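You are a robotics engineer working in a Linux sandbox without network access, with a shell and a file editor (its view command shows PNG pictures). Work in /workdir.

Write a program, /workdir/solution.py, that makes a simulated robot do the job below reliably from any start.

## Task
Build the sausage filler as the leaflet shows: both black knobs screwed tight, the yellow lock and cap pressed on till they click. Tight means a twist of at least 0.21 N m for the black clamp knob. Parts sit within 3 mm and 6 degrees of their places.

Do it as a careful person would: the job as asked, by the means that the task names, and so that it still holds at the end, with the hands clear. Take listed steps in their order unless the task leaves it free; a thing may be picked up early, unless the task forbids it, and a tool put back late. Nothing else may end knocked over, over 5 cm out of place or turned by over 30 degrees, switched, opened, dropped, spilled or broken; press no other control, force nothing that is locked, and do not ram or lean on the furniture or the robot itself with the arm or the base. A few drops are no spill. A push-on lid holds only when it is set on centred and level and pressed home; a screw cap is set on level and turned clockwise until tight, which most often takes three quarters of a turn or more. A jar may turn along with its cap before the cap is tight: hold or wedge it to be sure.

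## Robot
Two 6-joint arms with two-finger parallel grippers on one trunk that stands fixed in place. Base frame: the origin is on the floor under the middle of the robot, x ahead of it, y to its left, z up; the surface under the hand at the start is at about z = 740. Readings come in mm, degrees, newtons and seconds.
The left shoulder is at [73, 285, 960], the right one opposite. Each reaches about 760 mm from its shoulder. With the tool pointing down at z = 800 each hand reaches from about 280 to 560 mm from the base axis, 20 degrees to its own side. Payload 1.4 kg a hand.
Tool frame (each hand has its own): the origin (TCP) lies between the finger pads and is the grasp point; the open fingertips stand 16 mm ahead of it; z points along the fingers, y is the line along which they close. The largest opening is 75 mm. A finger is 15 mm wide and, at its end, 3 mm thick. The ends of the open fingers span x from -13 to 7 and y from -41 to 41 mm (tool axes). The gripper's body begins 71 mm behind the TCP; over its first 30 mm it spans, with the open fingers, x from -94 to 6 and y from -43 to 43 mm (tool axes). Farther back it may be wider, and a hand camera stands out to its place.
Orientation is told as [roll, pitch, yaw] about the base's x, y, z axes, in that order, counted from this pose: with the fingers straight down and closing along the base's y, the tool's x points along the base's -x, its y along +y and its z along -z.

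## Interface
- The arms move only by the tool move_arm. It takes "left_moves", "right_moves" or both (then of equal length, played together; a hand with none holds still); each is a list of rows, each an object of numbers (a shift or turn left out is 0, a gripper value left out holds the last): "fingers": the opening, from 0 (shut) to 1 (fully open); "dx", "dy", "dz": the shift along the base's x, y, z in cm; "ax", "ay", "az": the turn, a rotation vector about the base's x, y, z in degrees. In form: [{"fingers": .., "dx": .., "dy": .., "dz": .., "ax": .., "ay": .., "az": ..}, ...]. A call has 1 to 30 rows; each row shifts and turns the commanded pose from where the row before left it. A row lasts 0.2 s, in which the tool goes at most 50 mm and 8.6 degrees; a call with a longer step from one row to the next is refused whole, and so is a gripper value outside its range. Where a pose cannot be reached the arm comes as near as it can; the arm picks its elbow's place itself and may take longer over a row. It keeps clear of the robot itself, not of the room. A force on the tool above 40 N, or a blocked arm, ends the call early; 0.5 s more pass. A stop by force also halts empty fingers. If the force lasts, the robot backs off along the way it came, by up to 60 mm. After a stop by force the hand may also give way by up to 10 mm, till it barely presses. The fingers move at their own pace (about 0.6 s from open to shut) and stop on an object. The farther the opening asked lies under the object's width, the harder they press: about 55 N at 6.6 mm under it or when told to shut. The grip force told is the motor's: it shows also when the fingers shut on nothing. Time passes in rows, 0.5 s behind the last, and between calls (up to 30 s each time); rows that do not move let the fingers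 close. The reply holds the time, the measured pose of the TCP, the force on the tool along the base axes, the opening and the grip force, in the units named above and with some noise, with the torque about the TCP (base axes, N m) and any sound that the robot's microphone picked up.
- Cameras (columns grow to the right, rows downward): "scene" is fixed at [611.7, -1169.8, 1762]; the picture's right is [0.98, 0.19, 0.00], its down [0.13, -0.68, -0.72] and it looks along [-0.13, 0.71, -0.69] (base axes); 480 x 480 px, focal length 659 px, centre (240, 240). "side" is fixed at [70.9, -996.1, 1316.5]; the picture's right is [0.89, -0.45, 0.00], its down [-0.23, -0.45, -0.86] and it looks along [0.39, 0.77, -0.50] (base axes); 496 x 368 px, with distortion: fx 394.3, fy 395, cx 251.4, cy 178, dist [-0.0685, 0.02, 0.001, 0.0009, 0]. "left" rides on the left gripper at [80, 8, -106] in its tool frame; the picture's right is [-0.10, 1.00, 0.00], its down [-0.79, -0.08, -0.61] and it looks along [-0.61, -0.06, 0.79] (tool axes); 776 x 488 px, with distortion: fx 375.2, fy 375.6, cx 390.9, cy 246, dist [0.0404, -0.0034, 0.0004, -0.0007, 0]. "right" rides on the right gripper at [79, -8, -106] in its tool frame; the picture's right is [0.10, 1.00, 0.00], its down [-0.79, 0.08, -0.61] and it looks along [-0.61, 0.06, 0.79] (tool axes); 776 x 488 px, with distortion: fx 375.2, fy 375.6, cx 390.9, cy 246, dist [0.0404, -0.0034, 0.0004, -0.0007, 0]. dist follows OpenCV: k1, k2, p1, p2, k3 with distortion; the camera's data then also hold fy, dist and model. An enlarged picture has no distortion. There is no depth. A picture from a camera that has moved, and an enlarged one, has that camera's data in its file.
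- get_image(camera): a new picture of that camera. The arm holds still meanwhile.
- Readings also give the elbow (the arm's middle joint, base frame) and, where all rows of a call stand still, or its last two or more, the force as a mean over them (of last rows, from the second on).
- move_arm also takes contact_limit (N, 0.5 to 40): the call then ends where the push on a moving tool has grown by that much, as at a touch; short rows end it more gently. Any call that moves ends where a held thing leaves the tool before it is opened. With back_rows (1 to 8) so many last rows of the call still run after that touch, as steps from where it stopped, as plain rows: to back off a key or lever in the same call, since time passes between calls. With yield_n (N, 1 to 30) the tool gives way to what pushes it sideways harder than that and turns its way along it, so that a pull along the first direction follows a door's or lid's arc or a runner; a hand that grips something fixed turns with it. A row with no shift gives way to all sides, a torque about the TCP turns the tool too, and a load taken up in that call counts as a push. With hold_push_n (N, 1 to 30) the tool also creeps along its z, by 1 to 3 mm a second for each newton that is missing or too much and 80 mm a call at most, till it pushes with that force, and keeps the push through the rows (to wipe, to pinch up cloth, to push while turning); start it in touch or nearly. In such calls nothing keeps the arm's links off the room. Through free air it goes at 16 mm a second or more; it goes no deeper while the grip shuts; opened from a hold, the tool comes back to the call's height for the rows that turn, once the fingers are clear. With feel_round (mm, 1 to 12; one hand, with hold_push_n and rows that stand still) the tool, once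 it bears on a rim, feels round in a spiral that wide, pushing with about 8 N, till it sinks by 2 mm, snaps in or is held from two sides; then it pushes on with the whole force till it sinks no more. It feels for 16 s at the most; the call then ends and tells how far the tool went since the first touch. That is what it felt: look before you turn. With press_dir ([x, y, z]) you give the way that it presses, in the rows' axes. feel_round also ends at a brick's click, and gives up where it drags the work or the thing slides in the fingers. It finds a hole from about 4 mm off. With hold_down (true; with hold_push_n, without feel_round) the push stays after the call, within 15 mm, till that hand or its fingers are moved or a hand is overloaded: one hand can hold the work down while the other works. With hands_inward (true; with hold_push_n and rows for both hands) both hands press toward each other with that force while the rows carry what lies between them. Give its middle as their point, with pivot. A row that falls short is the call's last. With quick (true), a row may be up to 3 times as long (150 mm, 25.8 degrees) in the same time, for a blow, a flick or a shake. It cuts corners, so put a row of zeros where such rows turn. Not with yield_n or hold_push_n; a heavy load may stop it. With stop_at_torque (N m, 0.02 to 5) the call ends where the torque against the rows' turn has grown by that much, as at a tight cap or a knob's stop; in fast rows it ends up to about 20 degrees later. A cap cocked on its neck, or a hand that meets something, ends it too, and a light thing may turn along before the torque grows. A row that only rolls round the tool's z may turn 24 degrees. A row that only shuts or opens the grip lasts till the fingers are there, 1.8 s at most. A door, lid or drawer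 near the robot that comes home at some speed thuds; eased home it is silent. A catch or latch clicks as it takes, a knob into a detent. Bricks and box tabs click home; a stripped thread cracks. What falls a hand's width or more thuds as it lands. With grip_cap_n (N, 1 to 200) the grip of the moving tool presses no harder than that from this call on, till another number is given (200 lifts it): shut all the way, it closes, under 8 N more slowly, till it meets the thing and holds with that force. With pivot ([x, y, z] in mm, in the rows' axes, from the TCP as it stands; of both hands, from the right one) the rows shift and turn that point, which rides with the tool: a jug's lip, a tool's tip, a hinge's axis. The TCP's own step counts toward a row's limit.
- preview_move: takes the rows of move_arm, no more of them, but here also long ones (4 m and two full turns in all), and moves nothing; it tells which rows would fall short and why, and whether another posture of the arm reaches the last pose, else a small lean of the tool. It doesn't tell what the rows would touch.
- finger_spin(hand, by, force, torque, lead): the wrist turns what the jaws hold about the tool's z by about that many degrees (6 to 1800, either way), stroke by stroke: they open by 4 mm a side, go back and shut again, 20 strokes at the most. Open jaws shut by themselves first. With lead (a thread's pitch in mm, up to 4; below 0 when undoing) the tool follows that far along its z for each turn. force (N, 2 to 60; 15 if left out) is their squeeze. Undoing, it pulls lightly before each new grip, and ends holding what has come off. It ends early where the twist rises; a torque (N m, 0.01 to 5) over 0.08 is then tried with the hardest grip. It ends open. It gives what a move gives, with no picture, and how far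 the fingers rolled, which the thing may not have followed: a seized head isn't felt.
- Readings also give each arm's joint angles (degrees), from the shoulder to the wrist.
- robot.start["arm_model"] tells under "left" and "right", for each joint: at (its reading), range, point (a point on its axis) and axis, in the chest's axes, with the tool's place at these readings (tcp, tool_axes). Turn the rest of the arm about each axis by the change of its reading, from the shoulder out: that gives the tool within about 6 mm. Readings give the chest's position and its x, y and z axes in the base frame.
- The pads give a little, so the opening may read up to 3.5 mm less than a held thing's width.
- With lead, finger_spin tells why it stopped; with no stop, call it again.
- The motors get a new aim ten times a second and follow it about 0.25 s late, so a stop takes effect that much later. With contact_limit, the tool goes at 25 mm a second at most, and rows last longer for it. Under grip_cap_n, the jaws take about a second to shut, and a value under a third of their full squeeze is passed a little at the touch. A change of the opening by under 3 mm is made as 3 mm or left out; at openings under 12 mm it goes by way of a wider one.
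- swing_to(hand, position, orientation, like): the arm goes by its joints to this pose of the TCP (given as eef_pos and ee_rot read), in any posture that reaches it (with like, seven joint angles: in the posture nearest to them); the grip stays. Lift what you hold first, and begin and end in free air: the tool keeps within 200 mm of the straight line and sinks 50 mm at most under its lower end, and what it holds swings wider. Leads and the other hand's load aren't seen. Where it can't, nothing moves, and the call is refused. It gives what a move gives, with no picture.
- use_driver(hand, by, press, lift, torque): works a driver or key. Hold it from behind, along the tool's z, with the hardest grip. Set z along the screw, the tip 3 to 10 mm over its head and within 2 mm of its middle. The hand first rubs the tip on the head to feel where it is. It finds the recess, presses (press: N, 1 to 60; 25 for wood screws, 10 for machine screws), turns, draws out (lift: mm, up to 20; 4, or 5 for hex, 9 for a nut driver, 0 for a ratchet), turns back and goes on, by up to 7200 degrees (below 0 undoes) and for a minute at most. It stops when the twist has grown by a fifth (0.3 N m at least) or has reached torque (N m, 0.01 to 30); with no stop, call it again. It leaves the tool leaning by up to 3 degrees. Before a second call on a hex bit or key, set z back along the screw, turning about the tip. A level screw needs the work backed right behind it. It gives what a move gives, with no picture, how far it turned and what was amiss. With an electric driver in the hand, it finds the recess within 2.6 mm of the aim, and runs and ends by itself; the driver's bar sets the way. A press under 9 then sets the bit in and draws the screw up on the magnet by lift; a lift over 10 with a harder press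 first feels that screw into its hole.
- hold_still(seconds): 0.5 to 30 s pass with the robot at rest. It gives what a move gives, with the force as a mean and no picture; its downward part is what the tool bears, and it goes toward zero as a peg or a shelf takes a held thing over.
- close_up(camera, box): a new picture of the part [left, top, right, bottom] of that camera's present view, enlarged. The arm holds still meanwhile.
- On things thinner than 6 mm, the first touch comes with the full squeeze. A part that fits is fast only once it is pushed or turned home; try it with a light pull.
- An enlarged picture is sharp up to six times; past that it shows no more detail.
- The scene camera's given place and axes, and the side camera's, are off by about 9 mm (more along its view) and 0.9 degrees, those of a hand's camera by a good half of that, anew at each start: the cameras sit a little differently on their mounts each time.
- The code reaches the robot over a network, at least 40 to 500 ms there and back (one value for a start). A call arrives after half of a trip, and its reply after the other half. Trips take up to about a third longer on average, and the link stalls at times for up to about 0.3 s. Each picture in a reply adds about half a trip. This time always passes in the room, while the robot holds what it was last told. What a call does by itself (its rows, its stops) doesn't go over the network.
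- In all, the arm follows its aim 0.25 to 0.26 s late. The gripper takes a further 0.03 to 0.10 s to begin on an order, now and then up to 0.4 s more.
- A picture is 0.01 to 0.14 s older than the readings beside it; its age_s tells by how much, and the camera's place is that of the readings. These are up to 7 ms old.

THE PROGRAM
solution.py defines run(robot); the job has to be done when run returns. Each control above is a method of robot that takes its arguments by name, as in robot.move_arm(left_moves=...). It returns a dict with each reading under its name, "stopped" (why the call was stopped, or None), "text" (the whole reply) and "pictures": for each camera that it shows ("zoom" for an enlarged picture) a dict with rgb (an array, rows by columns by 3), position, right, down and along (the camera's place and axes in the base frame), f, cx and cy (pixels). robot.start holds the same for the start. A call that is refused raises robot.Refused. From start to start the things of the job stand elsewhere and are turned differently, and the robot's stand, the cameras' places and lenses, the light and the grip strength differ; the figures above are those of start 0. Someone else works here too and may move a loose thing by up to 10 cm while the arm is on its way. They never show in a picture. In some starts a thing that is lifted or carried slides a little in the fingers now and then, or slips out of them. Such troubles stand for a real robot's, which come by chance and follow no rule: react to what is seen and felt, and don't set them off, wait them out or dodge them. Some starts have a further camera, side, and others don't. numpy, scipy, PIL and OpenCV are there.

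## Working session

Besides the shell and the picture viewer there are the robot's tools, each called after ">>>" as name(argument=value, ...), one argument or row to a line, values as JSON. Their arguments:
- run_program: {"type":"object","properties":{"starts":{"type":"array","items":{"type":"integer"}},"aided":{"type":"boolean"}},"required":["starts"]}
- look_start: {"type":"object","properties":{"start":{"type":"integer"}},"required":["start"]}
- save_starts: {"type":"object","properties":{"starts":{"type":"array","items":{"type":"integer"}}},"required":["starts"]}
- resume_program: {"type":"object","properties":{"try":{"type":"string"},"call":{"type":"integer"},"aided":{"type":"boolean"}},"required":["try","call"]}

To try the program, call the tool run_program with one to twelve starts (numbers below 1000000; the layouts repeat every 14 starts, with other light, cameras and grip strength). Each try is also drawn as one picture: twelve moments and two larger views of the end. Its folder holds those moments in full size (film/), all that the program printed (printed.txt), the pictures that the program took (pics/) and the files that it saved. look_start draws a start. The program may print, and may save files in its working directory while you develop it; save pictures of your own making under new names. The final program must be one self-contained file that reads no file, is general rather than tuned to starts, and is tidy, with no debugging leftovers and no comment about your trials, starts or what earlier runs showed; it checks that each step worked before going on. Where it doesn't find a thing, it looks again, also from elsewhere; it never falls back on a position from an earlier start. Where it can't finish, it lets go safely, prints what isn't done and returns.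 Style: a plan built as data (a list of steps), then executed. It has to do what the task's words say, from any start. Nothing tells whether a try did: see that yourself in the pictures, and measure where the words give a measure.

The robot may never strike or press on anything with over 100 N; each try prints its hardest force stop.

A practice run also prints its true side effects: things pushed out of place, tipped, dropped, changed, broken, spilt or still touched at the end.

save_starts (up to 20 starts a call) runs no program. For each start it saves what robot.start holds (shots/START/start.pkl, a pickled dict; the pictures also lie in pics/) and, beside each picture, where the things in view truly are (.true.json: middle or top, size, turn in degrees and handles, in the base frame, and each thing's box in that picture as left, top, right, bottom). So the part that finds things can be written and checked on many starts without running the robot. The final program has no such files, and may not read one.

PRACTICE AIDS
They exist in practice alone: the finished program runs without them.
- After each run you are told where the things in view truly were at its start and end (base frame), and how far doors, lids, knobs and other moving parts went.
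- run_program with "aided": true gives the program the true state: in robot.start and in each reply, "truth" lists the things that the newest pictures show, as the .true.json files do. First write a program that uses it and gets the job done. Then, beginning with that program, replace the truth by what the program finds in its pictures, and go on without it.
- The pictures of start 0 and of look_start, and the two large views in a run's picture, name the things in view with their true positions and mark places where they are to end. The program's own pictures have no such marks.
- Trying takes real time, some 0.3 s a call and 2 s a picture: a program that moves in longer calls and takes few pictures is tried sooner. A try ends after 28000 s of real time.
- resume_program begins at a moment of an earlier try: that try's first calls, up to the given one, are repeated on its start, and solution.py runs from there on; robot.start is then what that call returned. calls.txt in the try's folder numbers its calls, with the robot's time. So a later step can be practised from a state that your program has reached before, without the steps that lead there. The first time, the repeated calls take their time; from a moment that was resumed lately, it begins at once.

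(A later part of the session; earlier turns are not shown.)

```bash
cd /workdir && wc -l src/*.py && cat src/a_geometry.py src/b_shapes.py src/c_parts.py
```

```text
   90 src/a_geometry.py
  161 src/b_shapes.py
  196 src/c_parts.py
  240 src/d_vision.py
  178 src/e_arm.py
   95 src/f_calibration.py
   10 src/h_planning.py
   67 src/i_rig.py
  103 src/j_survey.py
 1140 total
"""Builds the sausage filler of the leaflet with two arms, guided by the hand cameras.

Lengths are in mm and angles in degrees. A pose is a 4 x 4 matrix.
"""
import copy
import functools
import itertools
from dataclasses import dataclass

import cv2
import numpy as np
from scipy.optimize import least_squares
from scipy.spatial.transform import Rotation

cv2.setNumThreads(1)

TABLE = 740.0
UP = np.array([0.0, 0.0, 1.0])
FINGERS_DOWN = np.diag([-1.0, 1.0, -1.0, 1.0])
CHANCE = np.random.default_rng(0)


class Failed(Exception):
    """A step could not be done."""


# ---------------------------------------------------------------- poses

def pose(rotation=None, position=(0, 0, 0)):
    out = np.eye(4)
    if rotation is not None:
        out[:3, :3] = rotation
    out[:3, 3] = position
    return out


def shift(x=0.0, y=0.0, z=0.0):
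    return pose(None, (x, y, z))


def turn(axis, angle):
    """The turn about the x, y or z axis."""
    i, j = {"x": (1, 2), "y": (2, 0), "z": (0, 1)}[axis]
    out = np.eye(4)
    out[i, i] = out[j, j] = np.cos(np.radians(angle))
    out[j, i] = np.sin(np.radians(angle))
    out[i, j] = -out[j, i]
    return out


def inverse(a):
    return pose(a[:3, :3].T, -a[:3, :3].T @ a[:3, 3])


def carry(a, points):
    return np.asarray(points, float) @ a[:3, :3].T + a[:3, 3]


def nudged(a, step):
    """Pose a after a shift and a turn about its own origin, both in the outer axes."""
    spin = cv2.Rodrigues(np.radians(np.asarray(step[3:], float)))[0]
    return pose(spin @ a[:3, :3], a[:3, 3] + step[:3])


def between(a, b):
    """The step that takes pose a to pose b."""
    spin = Rotation.from_matrix(b[:3, :3] @ a[:3, :3].T).as_rotvec(degrees=True)
    return np.r_[b[:3, 3] - a[:3, 3], spin]


def norm(v):
    return float(np.linalg.norm(v))


def wrap(angle, period=360.0):
    return (angle + period / 2) % period - period / 2


def bearing(v):
    return float(np.degrees(np.arctan2(v[1], v[0])))


def lean(a):
    """How far the z axis of a pose is from the vertical."""
    return float(np.degrees(np.arccos(np.clip(a[2, 2], -1, 1))))


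def hand_at(position, heading=0.0, tilt=0.0):
    """A tool pose with the camera looking along the heading and the fingers tilted that way."""
    return shift(*position) @ turn("z", heading) @ turn("y", -tilt) @ FINGERS_DOWN
# ---------------------------------------------------------------- solids

def spaced(low, high, step=6.5):
    return np.linspace(low, high, int(np.ceil((high - low) / step)) + 1)


class Block:
    """A convex solid: a box, with corners cut off by further planes (normal, offset)."""

    def __init__(self, low, high, cuts=()):
        self.low, self.high = np.array(low, float), np.array(high, float)
        planes = [(*n, d) for n, d in zip(np.eye(3), self.high)]
        planes += [(*-n, -d) for n, d in zip(np.eye(3), self.low)]
        planes += [np.array(cut) / norm(cut[:3]) for cut in cuts]
        planes = np.array(planes, float)
        self.normals, self.offsets = planes[:, :3], planes[:, 3]

    def distance(self, points):
        return (points @ self.normals.T - self.offsets).max(-1)

    def skin(self):
        grid = np.stack(np.meshgrid(*map(spaced, self.low, self.high)), -1).reshape(-1, 3)
        return grid[np.abs(self.distance(grid)) < 1e-6]

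    def hides(self, eye, points):
        rate = (points - eye) @ self.normals.T
        rate[np.abs(rate) < 1e-9] = 1e-9
        t = (self.offsets - self.normals @ eye) / rate
        enter = np.where(rate < 0, t, 0).max(1)
        leave = np.where(rate > 0, t, 1).min(1)
        return (leave - enter) * np.linalg.norm(points - eye, axis=1) > 0.6


class Tube:
    """A solid or hollow cylinder along z."""

    def __init__(self, radius, bottom, top, bore=0.0, at=(0, 0)):
        self.radius, self.bore, self.at = radius, bore, np.array(at, float)
        self.low = np.r_[self.at - radius, bottom]
        self.high = np.r_[self.at + radius, top]

    def distance(self, points):
        r = np.hypot(points[..., 0] - self.at[0], points[..., 1] - self.at[1])
        side = np.maximum(r - self.radius, self.bore - r) if self.bore else r - self.radius
        return np.maximum(side, np.maximum(self.low[2] - points[..., 2], points[..., 2] - self.high[2]))

    def skin(self):
        hoops = [(r, z) for r in spaced(self.bore, self.radius) for z in spaced(self.low[2], self.high[2])
                 if r in (self.radius, self.bore or None) or z in (self.low[2], self.high[2])]
        return np.vstack([circle(r, z, self.at, int(r) + 3)[:, :3] for r, z in hoops])

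    def hides(self, eye, points):
        ray, start = points - eye, eye[:2] - self.at
        a, b = (ray[:, :2] ** 2).sum(1) + 1e-9, ray[:, :2] @ start
        rise = np.where(np.abs(ray[:, 2]) < 1e-9, 1e-9, ray[:, 2])
        ends = np.sort([(self.low[2] - eye[2]) / rise, (self.high[2] - eye[2]) / rise], 0).clip(0, 1)

        def inside(radius):
            half = np.sqrt(np.maximum(b * b - a * (start @ start - radius ** 2), 0))
            return np.maximum(np.minimum((half - b) / a, ends[1]) - np.maximum((-half - b) / a, ends[0]), 0)

        return (inside(self.radius - 0.1) - inside(self.bore + 0.1)) * np.linalg.norm(ray, axis=1) > 0.6


def line(a, b, count=None, facing=(0, 0, 0)):
    """Points on a straight edge, each with the edge's direction and the side it shows to."""
    a, b = np.array(a, float), np.array(b, float)
    count = count or int(np.clip(norm(b - a) / 3, 4, 24))
    t = np.linspace(0.1, 0.9, count)[:, None]
    return np.c_[a + t * (b - a), np.tile(np.r_[(b - a) / norm(b - a), facing], (count, 1))]


def circle(radius, z, at=(0, 0), count=None):
    a = np.linspace(0, 2 * np.pi, count or int(np.clip(radius * 4, 24, 72)), endpoint=False)
    c, s = np.cos(a), np.sin(a)
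    return np.c_[at[0] + radius * c, at[1] + radius * s, z + 0 * a, -s, c, np.zeros((len(a), 4))]


def outline(corners):
    return np.vstack([line(a, b) for a, b in zip(corners, corners[1:] + corners[:1])])


def rectangle(x, y, z):
    return outline([(x, y, z), (-x, y, z), (-x, -y, z), (x, -y, z)])


def uprights(x, y, bottom, top):
    return np.vstack([line((a, b, bottom), (a, b, top)) for a in (x, -x) for b in (y, -y)])


def slab(x, y, bottom, top):
    return Block((-x, -y, bottom), (x, y, top))


class Shape:
    """Solids, sharp edges and round walls (x, y, bottom, top, lower radius, upper radius)."""

    def __init__(self, solids, edges=(), walls=()):
        self.solids, self.walls = solids, walls
        self.edges = np.vstack(edges) if len(edges) else np.zeros((0, 9))
        self.low = np.min([s.low for s in solids], 0)
        self.high = np.max([s.high for s in solids], 0)
        self.middle, self.reach = (self.low + self.high) / 2, norm(self.high - self.low) / 2

    def skin(self):
        points = np.vstack([s.skin() for s in self.solids])
        return points[self.distance(points) > -0.5]

    def distance(self, points):
        return np.min([s.distance(points) for s in self.solids], 0)

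    def hides(self, eye, points):
        return np.any([s.hides(eye, points) for s in self.solids], 0)

    def contours(self, eye):
        """The sharp edges and the outlines of the round walls as seen from the eye."""
        found = [self.edges[((eye - self.edges[:, :3]) * self.edges[:, 6:]).sum(1) >= 0]]
        for x, y, bottom, top, lower, upper in self.walls:
            away = eye[:2] - (x, y)
            slope = (upper - lower) / (top - bottom)
            ratio = (lower + slope * (eye[2] - bottom)) / max(norm(away), 1e-6)
            if abs(ratio) < 0.95:
                for a in np.arctan2(away[1], away[0]) + np.arccos(ratio) * np.array([1, -1]):
                    c, s = np.cos(a), np.sin(a)
                    found.append(line((x + lower * c, y + lower * s, bottom), (x + upper * c, y + upper * s, top)))
        return np.vstack(found)


class Body:
    """A shape or a camera at a pose; slack is how far (mm, degrees) a fit may move it."""

    def __init__(self, shape, at, slack=None):
        self.shape, self.at, self.slack = shape, at, slack

    def distance(self, points):
        return self.shape.distance(carry(inverse(self.at), points))

    def hides(self, eye, points):
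        back = inverse(self.at)
        return self.shape.hides(carry(back, eye), carry(back, points))

    @property
    def middle(self):
        return carry(self.at, self.shape.middle)

    @property
    def skin(self):
        return carry(self.at, self.shape.skin)


class Group(Shape):
    """Bodies that move as one shape."""

    def __init__(self, members):
        self.solids = members
        self.middle, self.reach = members[0].middle, members[0].shape.reach + 50

    def contours(self, eye):
        found = [(body.shape.contours(carry(inverse(body.at), eye)), body.at) for body in self.solids]
        return np.vstack([np.c_[carry(at, edges[:, :3]), edges[:, 3:6] @ at[:3, :3].T] for edges, at in found])


# ---------------------------------------------------------------- the things

ROD_X, ROD_RADIUS, ROD_TOP = 72.1, 3.95, 203.0
CUP_FLOOR, CUP_TOP, SOCKET_TOP = 55.1, 67.0, 59.6
SLOT_BACK, SLOT_FRONT = -56.1, -61.8


def mirrored(side, low, high):
    xs = sorted((side * low[0], side * high[0]))
    return Block((xs[0], *low[1:]), (xs[1], *high[1:]))


def base_shape(rough=False):
    """The base about its cup's axis, the socket towards -y. The rough one has only the edges that red borders on."""
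    solids = [Block((-94.3, -69.3, 5), (94.3, 59.3, 11.4)), Tube(51, 12, CUP_FLOOR), Tube(51, CUP_FLOOR, 65, 45.8),
              Tube(51, 65, CUP_TOP, 47.5), Block((-25.8, SLOT_BACK, 12), (25.8, -44, SOCKET_TOP))]
    edges = [circle(51.05, CUP_TOP), circle(47.5, CUP_TOP), circle(13.8, CUP_FLOOR, count=36),
             line((-18.6, SLOT_BACK, SOCKET_TOP), (18.6, SLOT_BACK, SOCKET_TOP), 10)]
    walls = [(0, 0, 15, 60, 51.05, 51.05)]
    for s in (1, -1):
        solids += [mirrored(s, (18.6, -65.9, 12), (25.8, SLOT_BACK, SOCKET_TOP)),
                   mirrored(s, (12, -65.9, 12), (18.6, SLOT_FRONT, SOCKET_TOP)),
                   Tube(ROD_RADIUS, 12, ROD_TOP - 1, at=(s * ROD_X, 0)),
                   Tube(7.6, 12, 19, at=(s * ROD_X, 0)), Tube(7.6, 164, 171, at=(s * ROD_X, 0))]
        edges += [line((s * x, -65.9, 15), (s * x, -65.9, 50), 10) for x in (25.85, 11.95)]
        corners = [(11.95, -65.9), (11.95, SLOT_FRONT), (18.6, SLOT_FRONT), (18.6, SLOT_BACK)]
        edges += [line((s * a[0], a[1], SOCKET_TOP), (s * b[0], b[1], SOCKET_TOP)) for a, b in zip(corners, corners[1:])]
        edges.append(circle(2.9, ROD_TOP, (s * ROD_X, 0), 16))
        walls += [(s * ROD_X, 0, 25, 160, ROD_RADIUS, ROD_RADIUS), (s * ROD_X, 0, 175, 202, ROD_RADIUS, ROD_RADIUS)]
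    corners = [(-1, -1), (1, -1), (1, 1), (-1, 1)]
    for a, b in zip(corners, corners[1:] + corners[:1]):
        inward = -np.r_[np.add(a, b), 0]
        edges += [line((94.5 * a[0], 64.5 * a[1] - 5.05, z), (94.5 * b[0], 64.5 * b[1] - 5.05, z), 24, facing)
                  for z, facing in ((11.5, inward), (5.0, -inward))]
    return Shape(solids, edges[2:3] + edges[-8:]) if rough else Shape(solids, edges, walls)


def finger_shape():
    """One finger in the tool's axes, its pad on y = 0, as the hand's camera sees its outline."""
    outer = [(6.05, 3.09, 15), (6.4, 7.64, -11.36), (6.96, 25.3, -54.36)]
    lower = [(5.04, 0.07, 16), (-4.76, 0.07, 16), (-17.28, 0.07, 2.03), (-38.97, 1.5, -22.06)]
    edges = [line(a, b, 14) for a, b in zip(outer, outer[1:])] + [line((6.05, 0.3, 16), (6.05, 2, 16))]
    edges += [line(a, b, 10, (0, -1, 0)) for a, b in zip(lower, lower[1:])]
    return Shape([Block((0, 3, -40), (1, 4, -39))], edges)


def nozzle_shape():
    """The nozzle along z from the back of its flange; y points up."""
    edges = [circle(8.15, 90), circle(6.1, 90)] + [line((x, 17.4, 0), (x, 17.4, 4.8)) for x in (-17.7, 17.7)]
    edges += [rectangle(17.7, 17.3, z) for z in (0, 4.8)]
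    solids = [slab(17.5, 17.1, 0.2, 4.6), Tube(10.4, 4.6, 22), Tube(9.2, 22, 46), Tube(8, 46, 90)]
    return Shape(solids, edges, [(0, 0, 4.8, 18, 10.55, 10.55), (0, 0, 18, 73, 10.55, 8.15), (0, 0, 73, 90, 8.15, 8.15)])


def lock_shape():
    edges = [rectangle(20, 6.45, 0), rectangle(20, 6.45, 18.05), rectangle(18, 4.45, 20.05), uprights(20, 6.45, 0, 18),
             rectangle(17.65, 2.5, -6.05), rectangle(16.65, 1.5, -7.05), uprights(17.65, 2.5, -6, 0)]
    return Shape([slab(19.8, 6.25, 0.2, 18), slab(18, 4.45, 18, 19.9), slab(17.45, 2.3, -6.1, 0.2)], edges)


def ring_shape(radius, bore, top, bottom=0.0):
    edges = [circle(r, z) for r in (radius, bore) for z in (bottom, top)]
    walls = [(0, 0, bottom, top, radius, radius)] if top - bottom > 8 else []
    return Shape([Tube(radius - 0.1, bottom, top, bore + 0.1)], edges, walls)


def barrel_shape():
    edges = [circle(45.05, 108.9), circle(44.3, 110.1), circle(41.95, 110.1), circle(45.05, 1)]
    return Shape([Tube(44.9, 0, 109, 42.05), Tube(44.2, 109, 110, 42.05)], edges, [(0, 0, 3, 107, 45.05, 45.05)])


def piston_shape():
    solids = [Tube(41, 0, 15), Tube(12.2, 15, 24.2), Tube(6.2, 24, 153), slab(4.25, 4.25, 153, 168), Tube(3.3, 168, 178.5)]
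    edges = [circle(41.1, 15), circle(41.1, 1.5), circle(12.4, 24.3, count=24), circle(2.4, 179.2, count=12),
             rectangle(4.46, 4.46, 167.9), rectangle(3.46, 3.46, 168.9), uprights(4.46, 4.46, 154, 167.9)]
    return Shape(solids, edges, [(0, 0, 27, 150, 6.65, 6.65), (0, 0, 169, 178, 3.45, 3.45)])


def bridge_shape():
    edges = [rectangle(88, 21.9, 0), rectangle(88, 21.9, 9.6), uprights(88, 21.9, 0, 9.6), circle(7.64, 9.6)]
    return Shape([slab(87.9, 21.8, 0, 9.5)], edges + [circle(4.67, 9.6, (x, 0)) for x in (-ROD_X, ROD_X)])


def wheel_shape():
    solids = [Tube(44.3, 0, 12, 35.5), Tube(42.3, 12, 13.9, 35.5), slab(10.7, 10.7, 0, 13.7),
              slab(35.5, 3.3, 2, 7.2), slab(3.3, 35.5, 2, 7.2)]
    edges = [circle(r, z, count=48) for r, z in ((44.4, 2), (44.4, 11.9), (42.4, 14), (35.4, 14), (35.4, 0.3))]
    edges += [rectangle(10.8, 10.8, 13.8), rectangle(4.92, 4.92, 13.8)]
    for angle, y in itertools.product((0, 90, 180, 270), (-3.4, 3.4)):
        edges.append(line(*carry(turn("z", angle), [(10.8, y, 7.3), (35.4, y, 7.3)])))
    return Shape(solids, edges)


BASE, ROUGH_BASE, FINGER = base_shape(), base_shape(True), finger_shape()
RAILS = Shape([slab(50, 50, 0, 8)] + [Block((-50, y - 3, 8), (50, y + 3, 13.8)) for y in (-25, 25)],
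              [rectangle(50, 50, 8)] + [line((-50, y, 14), (50, y, 14)) for y in (-28, -22, 22, 28)])
BLADE = Shape([Block((-60, -0.6, -11), (7.2, 9, 16.8), [(0, 1, 0.172, 6.5), (-1, 0, 0.92, 20.2)]),
               Block((-96, -0.6, -75), (7.2, 27, -11), [(0, 1, 0.41, 3.9), (-1, 0, 0.92, 20.2)])])
PALM = Shape([Block((-96, -46, -130), (9, 46, -62))])
HOUSING = Shape([Block((-99, -49, -108), (12, 49, -66)), Block((-84, -40, -225), (-4, 40, -108)),
                 Block((-4, -16, -130), (66, 16, -96)), Block((64, -25, -132), (104, 25, -91))])
STAND = Shape([Block((120, -465, 828), (166, 465, 897))])
PAD = np.array([(6.2, -60), (6.2, 16), (-4.8, 16), (-74.7, -60)])


# ---------------------------------------------------------------- ways to hold them

@dataclass
class Grip:
    """The tool's pose on a part, the fingers' gap on it and on the way to it; a rough grip only moves it about."""
    tool: np.ndarray
    width: float
    opening: float
    cost: float = 0.0
    rough: bool = False


def pinch(point, heading, tilt, depth):
    """The tool's pose with the point in the middle of the pads and the fingertips that far below it."""
    corners = carry(hand_at((0, 0, 0), 0, tilt), np.c_[PAD[:, 0], np.zeros(4), PAD[:, 1]])
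    low = int(corners[:, 2].argmin())
    level = corners[low, 2] + depth
    sides = [np.interp(level, side[:, 2], side[:, 0]) for side in (corners[low::-1], corners[low:])]
    return shift(*point) @ turn("z", heading) @ hand_at((-np.mean(sides), 0, -level), 0, tilt)


TILTS = (-24, -12, 0, 10, 18, 26, 34, 41, 47)


def pinches(points, headings, depth, width, opening, cost=0.0, rough=False, frame=np.eye(4), tilts=TILTS):
    return [Grip(frame @ pinch(point, heading, tilt, depth), width, opening, cost + (abs(tilt - 8) / 35) ** 2, rough)
            for point, heading, tilt in itertools.product(points, headings, tilts)]


def nozzle_grips():
    grips = []
    for along, roll in itertools.product((19, 27, 36, 46), (0, -15, 15, -30, 30)):
        frame = turn("z", roll) @ turn("x", -90) @ turn("z", -90)
        grips += pinches([(along, 0, 0)], (0, 180), 8, 20, 38, abs(along - 24) / 40 + abs(roll) / 25, frame=frame)
    return grips


def lock_grips():
    lying, tilts = turn("x", -90), (-31, -26, -15, 0, 15, 28, 36, 42, 47)
    ends = pinches([(0, -11, 0)], (90, -90), 5.6, 40, 56, frame=lying, tilts=tilts)
    return ends + pinches([(0, -6.5, 0)], (0, 180), 5.6, 27, 44, 0.5, True, lying)


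def bridge_grips():
    grips = pinches([(x, 0, 5) for x in (0, -15, 15)], (0,), 6.5, 44, 62)
    for skew in (14, 22, 30, 36):
        grips += pinches([(0, 0, 5)], (skew, -skew), 5, 44 / np.cos(np.radians(skew)), 75, skew / 12, True)
    return grips


def spins(count):
    return np.array([turn("z", angle) for angle in np.arange(count) * 360 / count])


@dataclass(eq=False)
class Kind:
    """A kind of part: how it looks, how it lies on the table, which turns leave it the same, how to hold it."""
    name: str
    shape: Shape
    hue: str
    lying: np.ndarray
    yaws: np.ndarray
    symmetry: np.ndarray
    grips: list
    weight: float


ROUND, FLAT = spins(24), np.eye(4)
NOZZLE = Kind("nozzle", nozzle_shape(), "white", shift(0, 42, 18.1) @ turn("x", 96.6), spins(30), spins(1),
              nozzle_grips(), 0.3)
LOCK = Kind("yellow lock", lock_shape(), "yellow", shift(0, 6.5, 6.45) @ turn("x", 90), spins(24), spins(2),
            lock_grips(), 0.1)
RING = Kind("blue ring", ring_shape(45.05, 28.05, 4), "blue", FLAT, spins(1), ROUND,
            pinches([(0, 0, 2)], (0,), 4.5, 49, 24), 0.2)
BARREL = Kind("barrel", barrel_shape(), "white", FLAT, spins(1), ROUND,
              pinches([(0, 43.5, 101), (0, -43.5, 101)], (0,), 10, 3, 24), 2.0)
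PISTON = Kind("piston", piston_shape(), "white", FLAT, spins(1), spins(4),
              pinches([(0, 0, 128)], range(0, 90, 15), 14, 13, 40, tilts=TILTS[3:] + (54,)), 2.0)
BRIDGE = Kind("red bridge", bridge_shape(), "red", FLAT, spins(48)[:24], spins(2), bridge_grips(), 1.0)
WASHER = Kind("washer", ring_shape(12, 4.45, 3.9), "white", FLAT, spins(1), ROUND,
              pinches([(0, 0, 2.2)], (0,), 2.2, 24, 38), 0.0)
KNOB = Kind("black knob", ring_shape(15.05, 4.28, 16.9, 4.1), "black", FLAT, spins(1), ROUND,
            pinches([(0, 0, 10.5)], (0,), 7.5, 30, 46), 0.2)
WHEEL = Kind("hand wheel", wheel_shape(), "black", FLAT, spins(24)[:6], spins(4),
             pinches([(0, 0, 11.3)], (0,), 3.6, 21.6, 36)
             + [Grip(turn("z", 45) @ grip.tool, 9, 24, grip.cost + 1.5)
                for grip in pinches([(0, 40, 8), (0, -40, 8)], (0,), 6, 9, 24)], 0.6)
CAP = Kind("yellow cap", Shape([Tube(8.9, 0, 15)], [circle(9, 0), circle(9, 15)], [(0, 0, 0, 15, 9, 9)]), "yellow",
           FLAT, spins(1), ROUND, pinches([(0, 0, 9)], (0,), 6.5, 18, 34), 0.0)
```

```bash
cd /workdir && cat src/d_vision.py src/e_arm.py
```

```text
# ---------------------------------------------------------------- pictures and model fitting

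def camera_pose(picture):
    axes = np.array([picture["right"], picture["down"], picture["along"]], float).T
    u, _, vt = np.linalg.svd(axes)
    return pose(u @ vt, picture["position"])


class View:
    """One picture without distortion, and the camera that took it."""

    def __init__(self, picture, camera):
        self.camera = camera
        self.focal = np.array([picture["f"], picture.get("fy", picture["f"])], float)
        self.centre = np.array([picture["cx"], picture["cy"]], float) - 0.5
        rgb = np.ascontiguousarray(picture["rgb"], np.uint8)
        self.size = np.array(rgb.shape[1::-1])
        if picture.get("dist") is not None:
            maps = cv2.initUndistortRectifyMap(self.lens, np.array(picture["dist"], float), None, self.lens,
                                               rgb.shape[1::-1], cv2.CV_32FC1)
            rgb = cv2.remap(rgb, *maps, cv2.INTER_LINEAR, borderMode=cv2.BORDER_REPLICATE)
        self.tone = cv2.GaussianBlur(np.log(rgb.astype(np.float32) + 25), (0, 0), 0.8)
        self.clear = np.ones(rgb.shape[:2], bool)
        few = self.tone[::8, ::8].reshape(-1, 3)
        plain = (np.ptp(few, axis=1) < 0.4) & (few.mean(1) > 4.55)
        self.grey = np.median(few[plain], 0) if plain.sum() > 50 else np.full(3, 5.0, np.float32)

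    @property
    def lens(self):
        return np.array([[self.focal[0], 0, self.centre[0]], [0, self.focal[1], self.centre[1]], [0, 0, 1]])

    def screen(self, bodies):
        """Marks the pixels that these bodies, the camera's own hand, take up."""
        pixels = np.stack(np.meshgrid(*(np.arange(1.5, n, 4) for n in self.size)), -1)
        far = self.eye + 400 * self.rays(pixels.reshape(-1, 2))
        hidden = np.any([body.hides(self.eye, far) for body in bodies], 0).reshape(pixels.shape[:2])
        hidden = cv2.dilate(hidden.astype(np.uint8), np.ones((3, 3)))
        self.clear = cv2.resize(hidden, self.clear.shape[::-1], interpolation=cv2.INTER_NEAREST) == 0

    @property
    def eye(self):
        return self.camera.at[:3, 3]

    def project(self, points):
        """Pixels and depths of points."""
        local = carry(inverse(self.camera.at), points)
        depth = np.maximum(local[..., 2], 1e-3)
        return local[..., :2] / depth[..., None] * self.focal + self.centre, depth

    def rays(self, pixels):
        flat = (np.asarray(pixels, float) - self.centre) / self.focal
        return np.concatenate([flat, np.ones_like(flat[..., :1])], -1) @ self.camera.at[:3, :3].T

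    def covers(self, pixels, border=3):
        inside = ((pixels >= border) & (pixels <= self.size - 1 - border)).all(-1)
        cells = np.where(inside[..., None], pixels, 0).astype(int)
        return inside & self.clear[cells[..., 1], cells[..., 0]]

    def sees(self, points, bodies=()):
        pixels, depth = self.project(points)
        seen = self.covers(pixels) & (depth > 20)
        for body in bodies:
            if seen.any() and self.looks_past(body, points[seen]):
                seen[seen] = ~body.hides(self.eye, points[seen])
        return seen

    def looks_past(self, body, points):
        rays, offset = points - self.eye, body.middle - self.eye
        t = np.clip(rays @ offset / (rays ** 2).sum(1), 0, 1)
        return (np.linalg.norm(t[:, None] * rays - offset, axis=1) < body.shape.reach).any()


def sample(image, pixels):
    pixels = pixels.astype(np.float32)
    return cv2.remap(image, pixels[..., 0], pixels[..., 1], cv2.INTER_LINEAR, borderMode=cv2.BORDER_REPLICATE)


class Trace:
    """The edges of one body that one view shows, and the picture's edges near them."""

    def __init__(self, view, body, bodies):
        self.view, self.body = view, body
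        contours = body.shape.contours(carry(inverse(body.at), view.eye))
        self.total = len(contours)
        self.contours = contours[view.sees(carry(body.at, contours[:, :3]), bodies)]

    def project(self):
        """Points in space, their pixels and depths, and the edges' normals in the picture."""
        points = carry(self.body.at, self.contours[:, :3])
        pixels, depth = self.view.project(points)
        along = self.view.project(points + 0.1 * self.contours[:, 3:6] @ self.body.at[:3, :3].T)[0] - pixels
        along /= np.linalg.norm(along, axis=1, keepdims=True) + 1e-9
        return points, pixels, depth, np.c_[-along[:, 1], along[:, 0]]

    def search(self, reach):
        """Finds the strongest few edges within reach (mm) across each point."""
        _, pixels, depth, normals = self.project()
        self.scale = self.view.focal[0] / depth
        span = int(np.clip(reach * np.median(self.scale), 2, 60)) + 2
        strip = pixels[:, None] + np.arange(-span, span + 1)[None, :, None] * normals[:, None]
        beside = normals[:, None, ::-1] * (1.5, -1.5)
        tone = sum(sample(self.view.tone, strip + k * beside) for k in (-1, 0, 1)) / 3
        slope = np.linalg.norm(tone[:, 2:] - tone[:, :-2], axis=2) / 2
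        slope *= self.view.covers(strip[:, 1:-1], 2)
        before, here, after = slope[:, :-2], slope[:, 1:-1], slope[:, 2:]
        peaks = np.where((here > before) & (here >= after) & (here > 0.012), here, 0)
        best = np.argsort(-peaks, axis=1)[:, :4]
        before, here, after, self.strength = (np.take_along_axis(a, best, 1) for a in (before, here, after, peaks))
        offset = best - span + 2 + 0.5 * (after - before) / np.maximum(2 * here - before - after, 1e-6)
        self.found = pixels[:, None] + offset[..., None] * normals[:, None]

    def misfit(self, width):
        """For each point: its miss (mm), the miss's rate with a shift of the point, and its weight."""
        points, pixels, depth, normals = self.project()
        miss = ((self.found - pixels[:, None]) * normals[:, None]).sum(2) / self.scale[:, None]
        width = np.maximum(width, 0.8 / self.scale)[:, None]
        merit = np.minimum(self.strength, 0.15) ** 0.7 * np.exp(-0.5 * (miss / width) ** 2)
        best = merit.argmax(1)[:, None]
        miss, strength = (np.take_along_axis(a, best, 1)[:, 0] for a in (miss, self.strength))
        weight = np.minimum(strength / 0.04, 1) * np.maximum(1 - (miss / (2.5 * width[:, 0])) ** 2, 0) ** 2
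        flat = (pixels - self.view.centre) / self.view.focal
        rate = np.c_[normals, -(normals * flat).sum(1)] @ self.view.camera.at[:3, :3].T
        return points, miss, rate, weight


def fit(views, bodies, others=(), reaches=(3, 1.5, 0.7)):
    """Moves the bodies and cameras that have slack till the bodies' edges lie on the pictures'.

    Gives for each body the share of its edges in view that were found, and how many those are.
    """
    free = [b for b in dict.fromkeys([*bodies, *(v.camera for v in views)]) if b.slack is not None]
    starts = [b.at for b in free]
    stiffness = np.concatenate([1 / np.array(b.slack, float) ** 2 for b in free] or [np.zeros(0)])
    traces = []
    for reach in reaches:
        traces = [Trace(view, body, (*bodies, *others)) for view in views for body in bodies]
        traces = [trace for trace in traces if len(trace.contours) > 3]
        for trace in traces:
            trace.search(reach)
        for width in (0.6 * reach, 0.4 * reach, 0.3 * reach) if free else ():
            lhs = np.diag(stiffness)
            rhs = stiffness * np.concatenate([between(b.at, start) for b, start in zip(free, starts)])
            for trace in traces:
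                points, miss, rate, weight = trace.misfit(width)
                rows = np.zeros((len(miss), 6 * len(free)))
                for mover, sign in ((trace.body, 1), (trace.view.camera, -1)):
                    if mover in free:
                        k = 6 * free.index(mover)
                        rows[:, k:k + 6] = sign * np.c_[rate, np.radians(np.cross(points - mover.at[:3, 3], rate))]
                weight /= (0.5 * width) ** 2 + (1.0 / trace.scale) ** 2 + 0.15 ** 2
                lhs += rows.T @ (weight[:, None] * rows)
                rhs += rows.T @ (weight * miss)
            for body, step in zip(free, np.linalg.solve(lhs, rhs).reshape(-1, 6)):
                body.at = nudged(body.at, step)
    support = []
    for body in bodies:
        weights = [trace.misfit(0.3)[3] for trace in traces if trace.body is body]
        weights = np.concatenate(weights) if weights else np.zeros(0)
        support.append((float(weights.sum() / max(len(weights), 1)), len(weights)))
    return support


def slide(view, body, others, reach, step=None):
    """The shifts across the line of sight that best lay the body's edges on the picture's, best first."""
    trace = Trace(view, body, (body, *others))
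    if len(trace.contours) < 8:
        return [np.zeros(3)]
    _, pixels, depth, normals = trace.project()
    scale = view.focal[0] / np.median(depth)
    step = step or max(reach / 16, 1 / scale)
    soft = cv2.GaussianBlur(view.tone, (0, 0), max(0.5 * step * scale, 0.5))
    slopes = np.dstack([cv2.Sobel(soft, -1, 1, 0), cv2.Sobel(soft, -1, 0, 1)]) * np.float32(step * scale / 8)
    ticks = np.arange(-int(reach / step), int(reach / step) + 1) * step
    grid = np.stack(np.meshgrid(ticks, ticks), -1)
    every = slice(None, None, len(pixels) // 200 + 1)
    spots = pixels[every] + grid.reshape(-1, 1, 2) * scale
    normals = normals[every].astype(np.float32)
    across, down = sample(slopes[..., :3], spots), sample(slopes[..., 3:], spots)
    right = np.linalg.norm(across * normals[:, :1] + down * normals[:, 1:], axis=2)
    wrong = np.linalg.norm(down * normals[:, :1] - across * normals[:, 1:], axis=2)
    score = (np.sqrt(np.clip(right - wrong, 0, 0.25)) * view.covers(spots)).mean(1).reshape(grid.shape[:2])
    score = score.astype(np.float32)
    peaks = np.argwhere(score == cv2.dilate(score, np.ones((3, 3))))
    peaks = sorted(peaks.tolist(), key=lambda at: -score[at[0], at[1]])[:4]
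    return [view.camera.at[:3, :2] @ grid[row, column] for row, column in peaks]




def hue_mask(view, hue):
    """Which pixels have that colour, with the table's grey taken as neutral."""
    red, green, blue = cv2.split(np.log((np.exp(view.tone) - 17) / (np.exp(view.grey) - 17)))
    if hue == "red":
        return view.clear & (red - green > 0.8) & (red - green > 3 * (green - blue))
    if hue == "blue":
        return view.clear & (blue - red > 0.5)
    if hue == "yellow":
        return view.clear & (green - blue > 0.8) & (green - blue > 1.8 * (red - green))
    plain = view.clear & (np.maximum(np.abs(red - green), np.abs(green - blue)) < 0.25)
    return plain & (green < -0.65 if hue == "black" else green > -0.6)


def from_above(view, image, level, corner, size, step):
    """A picture laid flat on a level: columns run along x, rows along y."""
    ground = np.array([[step, 0, corner[0]], [0, step, corner[1]], [0, 0, level], [0, 0, 1]], float)
    return cv2.warpPerspective(image, view.lens @ inverse(view.camera.at)[:3] @ ground, tuple(size),
                               flags=cv2.INTER_LINEAR | cv2.WARP_INVERSE_MAP)


def scan(view, shape, mask, stances, spot, reach, step):
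    """Slides a shape, in each of its stances, over the table round a spot. Gives (score, pose) of the best fits."""
    level = np.median(carry(stances[0], shape.contours(np.array([0, 0, 1e3]))[:, :3])[:, 2])
    half, rim = int(reach / step), int(1.5 * shape.reach / step) + 4
    ground = (level, np.subtract(spot, (half + rim) * step), (2 * (half + rim) + 1,) * 2, step)
    mask = from_above(view, mask, *ground)
    if mask.sum() * step ** 2 < 60:
        return []
    tone = cv2.GaussianBlur(from_above(view, view.tone, *ground), (0, 0), 0.6)
    across, down = cv2.Sobel(tone, -1, 1, 0) / 8, cv2.Sobel(tone, -1, 0, 1) / 8
    field = np.dstack([(across ** 2 - down ** 2).sum(2), 2 * (across * down).sum(2)])
    inside = cv2.erode(from_above(view, view.clear.astype(np.uint8), *ground), np.ones((5, 5)))
    field *= (cv2.dilate(mask, np.ones((3, 3))) * inside / (np.linalg.norm(field, axis=2) + 0.03 ** 2))[..., None]
    field = cv2.GaussianBlur(field, (0, 0), 0.7)
    found = []
    for stance in stances:
        at = shift(*spot) @ stance
        eye = carry(inverse(at), view.eye)
        contours = shape.contours(eye)
        contours = contours[~shape.hides(eye, contours[:, :3])]
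        points = carry(at, np.stack([contours[:, :3], contours[:, :3] + 0.1 * contours[:, 3:6]]))
        flat = view.eye + (points - view.eye) * ((level - view.eye[2]) / (points[..., 2:] - view.eye[2]))
        angle = 2 * np.arctan2(*(flat[1] - flat[0]).T[1::-1])
        cells = np.rint((flat[0, :, :2] - spot) / step).astype(int) + rim
        keep = ((cells >= 0) & (cells <= 2 * rim)).all(1)
        stencil = np.zeros((2 * rim + 1, 2 * rim + 1, 2), np.float32)
        np.add.at(stencil, (cells[keep, 1], cells[keep, 0]), -np.c_[np.cos(angle), np.sin(angle)][keep])
        score = cv2.matchTemplate(field, stencil, cv2.TM_CCORR) / max(keep.sum(), 20)
        for row, column in np.argwhere((score == cv2.dilate(score, np.ones((9, 9)))) & (score > 0.12)):
            found.append((float(score[row, column]), shift((column - half) * step, (row - half) * step) @ at))
    return sorted(found, key=lambda item: -item[0])


# ---------------------------------------------------------------- the arms

SHOULDER = np.array([60.0, 300.0, 960.0])
REACH_OUT, UPPER_ARM, FOREARM, WRIST, ELBOW_BEND = 20.0, 264.0, 252.2, 74.1, 13.76
TOOL = np.array([44.0, 0.0, 166.2])
LOWEST = np.array([-148.0, -88.0, 2.0, -88.0, 2.0, -118.0])
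HIGHEST = np.array([173.0, 118.0, 175.0, 88.0, 178.0, 118.0])
PLAY = np.array([0.3, 1.0, 0.7, 0.62, 0.68, 0.52])
STIFFNESS = np.array([40.0, 45.0, 55.0, 10.0, 10.0, 9.0])
BACKLASH = np.array([0.16, 0.07, 0.02, 0.02, 0.05, 0.06])
OTHER_FINGER = np.diag([1.0, -1.0, 1.0, 1.0])
WIDEST = 75.0


def turns(axis, angles):
    i, j = ((1, 2), (2, 0), (0, 1))[axis]
    angles = np.radians(angles)
    out = np.zeros(np.shape(angles) + (3, 3))
    out[..., axis, axis] = 1
    out[..., i, i] = out[..., j, j] = np.cos(angles)
    out[..., j, i] = np.sin(angles)
    out[..., i, j] = -out[..., j, i]
    return out


def chain(side, joints):
    """The tool's poses, and the places of the shoulder, the elbow and the two wrist joints."""
    q = np.moveaxis(np.asarray(joints, float), -1, 0)
    swing = turns(2, -side * q[0])
    shoulder = SHOULDER * (1, side, 1) + REACH_OUT * swing[..., 0]
    elbow = shoulder + UPPER_ARM * (swing @ turns(1, q[1]))[..., 2]
    wrist = elbow + FOREARM * (swing @ turns(1, q[1] + q[2] - ELBOW_BEND))[..., 2]
    pitch = swing @ turns(1, q[1] + q[2] + q[3])
    knuckle = wrist + WRIST * pitch[..., 2]
    tool = np.zeros(q.shape[1:] + (4, 4))
    tool[..., :3, :3] = pitch @ turns(0, side * (90 - q[4])) @ turns(2, -side * q[5])
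    tool[..., :3, 3] = knuckle + tool[..., :3, :3] @ TOOL
    tool[..., 3, 3] = 1
    return tool, np.stack([shoulder, elbow, wrist, knuckle], -2)


def solve(side, tools):
    """The joint angles that give the tool's poses; NaN where they are out of reach."""
    tools = np.asarray(tools, float)
    knuckle = tools[..., :3, 3] - tools[..., :3, :3] @ TOOL - SHOULDER * (1, side, 1)
    swing = np.degrees(np.arctan2(knuckle[..., 1], knuckle[..., 0]))
    rest = turns(2, -swing) @ tools[..., :3, :3]
    pitch = np.degrees(np.arctan2(rest[..., 0, 2], rest[..., 2, 2])) % 360
    rest = turns(1, -pitch) @ rest
    sway = np.degrees(np.arctan2(-rest[..., 1, 2], rest[..., 2, 2]))
    spin = np.degrees(np.arctan2(-rest[..., 0, 1], rest[..., 0, 0]))
    out = np.hypot(knuckle[..., 0], knuckle[..., 1]) - REACH_OUT - WRIST * np.sin(np.radians(pitch))
    up = knuckle[..., 2] - WRIST * np.cos(np.radians(pitch))
    cosine = (out ** 2 + up ** 2 - UPPER_ARM ** 2 - FOREARM ** 2) / (2 * UPPER_ARM * FOREARM)
    bend = np.arccos(np.where(np.abs(cosine) <= 1, cosine, np.nan))
    lift = np.degrees(np.arctan2(out, up) - np.arctan2(FOREARM * np.sin(bend), UPPER_ARM + FOREARM * np.cos(bend)))
    elbow = np.degrees(bend) + ELBOW_BEND
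    return np.stack([-side * swing, lift, elbow, pitch - lift - elbow, 90 - side * sway, -side * spin], -1)


def headroom(joints):
    """How many degrees the joints keep from their limits and from a stretched elbow."""
    lowest = np.maximum(LOWEST, (-80, -88, ELBOW_BEND + 8, -88, 12, -118))
    highest = np.minimum(HIGHEST, (100, 118, 175, 88, 168, 118))
    return np.nan_to_num(np.minimum(joints - lowest, highest - joints).min(-1), nan=-90)


class Arm:
    """What is known of one arm. Its joints' readings are off by the offsets and lag their aim by sag and play."""

    def __init__(self, name, start):
        self.name, self.side = name, 1 if name == "left" else -1
        self.shoulder = SHOULDER * (1, self.side, 1)
        self.offsets, self.root, self.sag = np.zeros(6), np.eye(4), np.zeros(6)
        self.held = self.grip = self.aim = None
        self.read(start, True)
        self.mount = self.seen_mount = inverse(chain(self.side, self.reading)[0]) @ camera_pose(start["pictures"][name])

    def read(self, reply, reset):
        rotation = Rotation.from_euler("xyz", reply[self.name + "_ee_rot"], degrees=True).as_matrix()
        self.reading = solve(self.side, pose(rotation, reply[self.name + "_eef_pos"]) @ FINGERS_DOWN)
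        if np.isnan(self.reading).any():
            self.reading = np.delete(np.array(reply[self.name + "_joint angles"], float), 2)
        if reset:
            self.aim = self.reading.copy()
        self.opening = float(reply[self.name + "_gripper_width"])
        self.force = np.array(reply[self.name + "_force"], float)
        self.torque = np.array(reply[self.name + "_ft_torque"], float)
        self.sensed = self.reading + BACKLASH * np.clip((self.reading - self.aim) / (0.7 * PLAY), -1, 1)
        if self.held is not None:
            self.held.at = self.tool @ self.grip

    @property
    def joints(self):
        return self.sensed + self.offsets

    @property
    def tool(self):
        return self.tools(self.joints)

    def tools(self, joints):
        return self.root @ chain(self.side, joints)[0]

    def solve(self, tools):
        return solve(self.side, inverse(self.root) @ tools)

    def posture(self, swing, radius, tilt, twist=0.0, height=990.0):
        """The joints for a hand in the arm's own plane, turned about its axis by the twist."""
        spot = self.shoulder * (1, 1, 0) + carry(turn("z", swing), (radius, 0, height))
        return solve(self.side, hand_at(spot, swing, tilt) @ turn("z", -twist))

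    def hand(self):
        """The fingers and the palm as bodies."""
        tool, gap = self.tool, shift(0, self.opening / 2)
        return [Body(BLADE, tool @ gap), Body(BLADE, tool @ OTHER_FINGER @ gap), Body(PALM, tool)]

    def view(self, picture):
        view = View(picture, Body(None, self.tool @ self.mount))
        view.screen(self.hand())
        return view

    def rates(self, joints, point):
        """How a point given in the tool's axes moves with each joint, in mm a degree."""
        moved = self.tools(np.asarray(joints)[..., None, :] + np.vstack([np.zeros(6), 0.01 * np.eye(6)]))
        places = moved[..., :3, :3] @ point + moved[..., :3, 3]
        return (places[..., 1:, :] - places[..., :1, :]) / 0.01

    def give(self, joints, force, point=(0, 0, 0)):
        """How far the aim must lie beyond the joints for the tool to push with that force."""
        torques = (self.rates(joints, np.array(point, float)) @ np.asarray(force, float)[..., None])[..., 0]
        return torques * np.degrees(1) ** 2 / 1000 / STIFFNESS

    def aims(self, path):
        """The aims that draw the joints along a path of true joint angles in spite of their friction."""
        moves = np.diff(np.vstack([self.joints, path]), axis=0)
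        lead, done, out = self.aim + self.offsets - self.joints, np.zeros(6), []
        for joints, move in zip(path, moves):
            done = np.where(done * move < 0, 0, done) + move
            lead = np.where(np.abs(done) > 0.08, self.sag + np.sign(done) * (PLAY + BACKLASH), lead)
            out.append(joints - self.offsets + lead)
        self.driven = np.sign(done) * (np.abs(done) > 0.08)
        return np.array(out)

    def learn(self):
        """Takes what the joints that were just driven through free air fell short by as their sag."""
        self.sag += 0.7 * np.abs(self.driven) * (self.aim - self.reading - self.sag - self.driven * PLAY)

    def rows(self, aims):
        """The rows that lead through these aims, split where a step would be too long."""
        rows, tools = [], chain(self.side, np.vstack([self.aim, aims]))[0]
        for a, b in zip(tools, tools[1:]):
            step = between(a, b) * (0.1, 0.1, 0.1, 1, 1, 1)
            count = int(max(norm(step[:3]) / 4.9, norm(step[3:]) / 8.5)) + 1
            rows += [dict(zip(("dx", "dy", "dz", "ax", "ay", "az"), (step / count).tolist()))] * count
        return rows


def paced(side, paths, pace):
    """Spreads joint paths of equal length over rows, with a soft start and end; pace is in mm a row."""
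    costs = []
    for arm_side, path in zip(side, paths):
        tools = chain(arm_side, path)[0]
        steps = np.array([between(a, b) for a, b in zip(tools, tools[1:])])
        costs += [np.linalg.norm(steps[:, :3], axis=1), 6.5 * np.linalg.norm(steps[:, 3:], axis=1),
                  5.0 * np.abs(np.diff(path, axis=0)).max(1)]
    covered = np.r_[0, np.cumsum(np.max(costs, 0) + 1e-9)]
    count = int(np.ceil(covered[-1] / pace))
    speeds = np.r_[0.35, 0.7, np.ones(count - 2), 0.7, 0.35] if count > 2 else np.ones(max(count, 1))
    marks = np.cumsum(speeds) / speeds.sum() * covered[-1]
    return [np.stack([np.interp(marks, covered, column) for column in path.T], 1) for path in paths]


def joined(*corners):
    """A fine path through joint angles."""
    parts = [np.linspace(a, b, int(np.abs(b - a).max() / 2) + 2)[1:] for a, b in zip(corners, corners[1:])]
    return np.vstack([corners[0], *parts])
```

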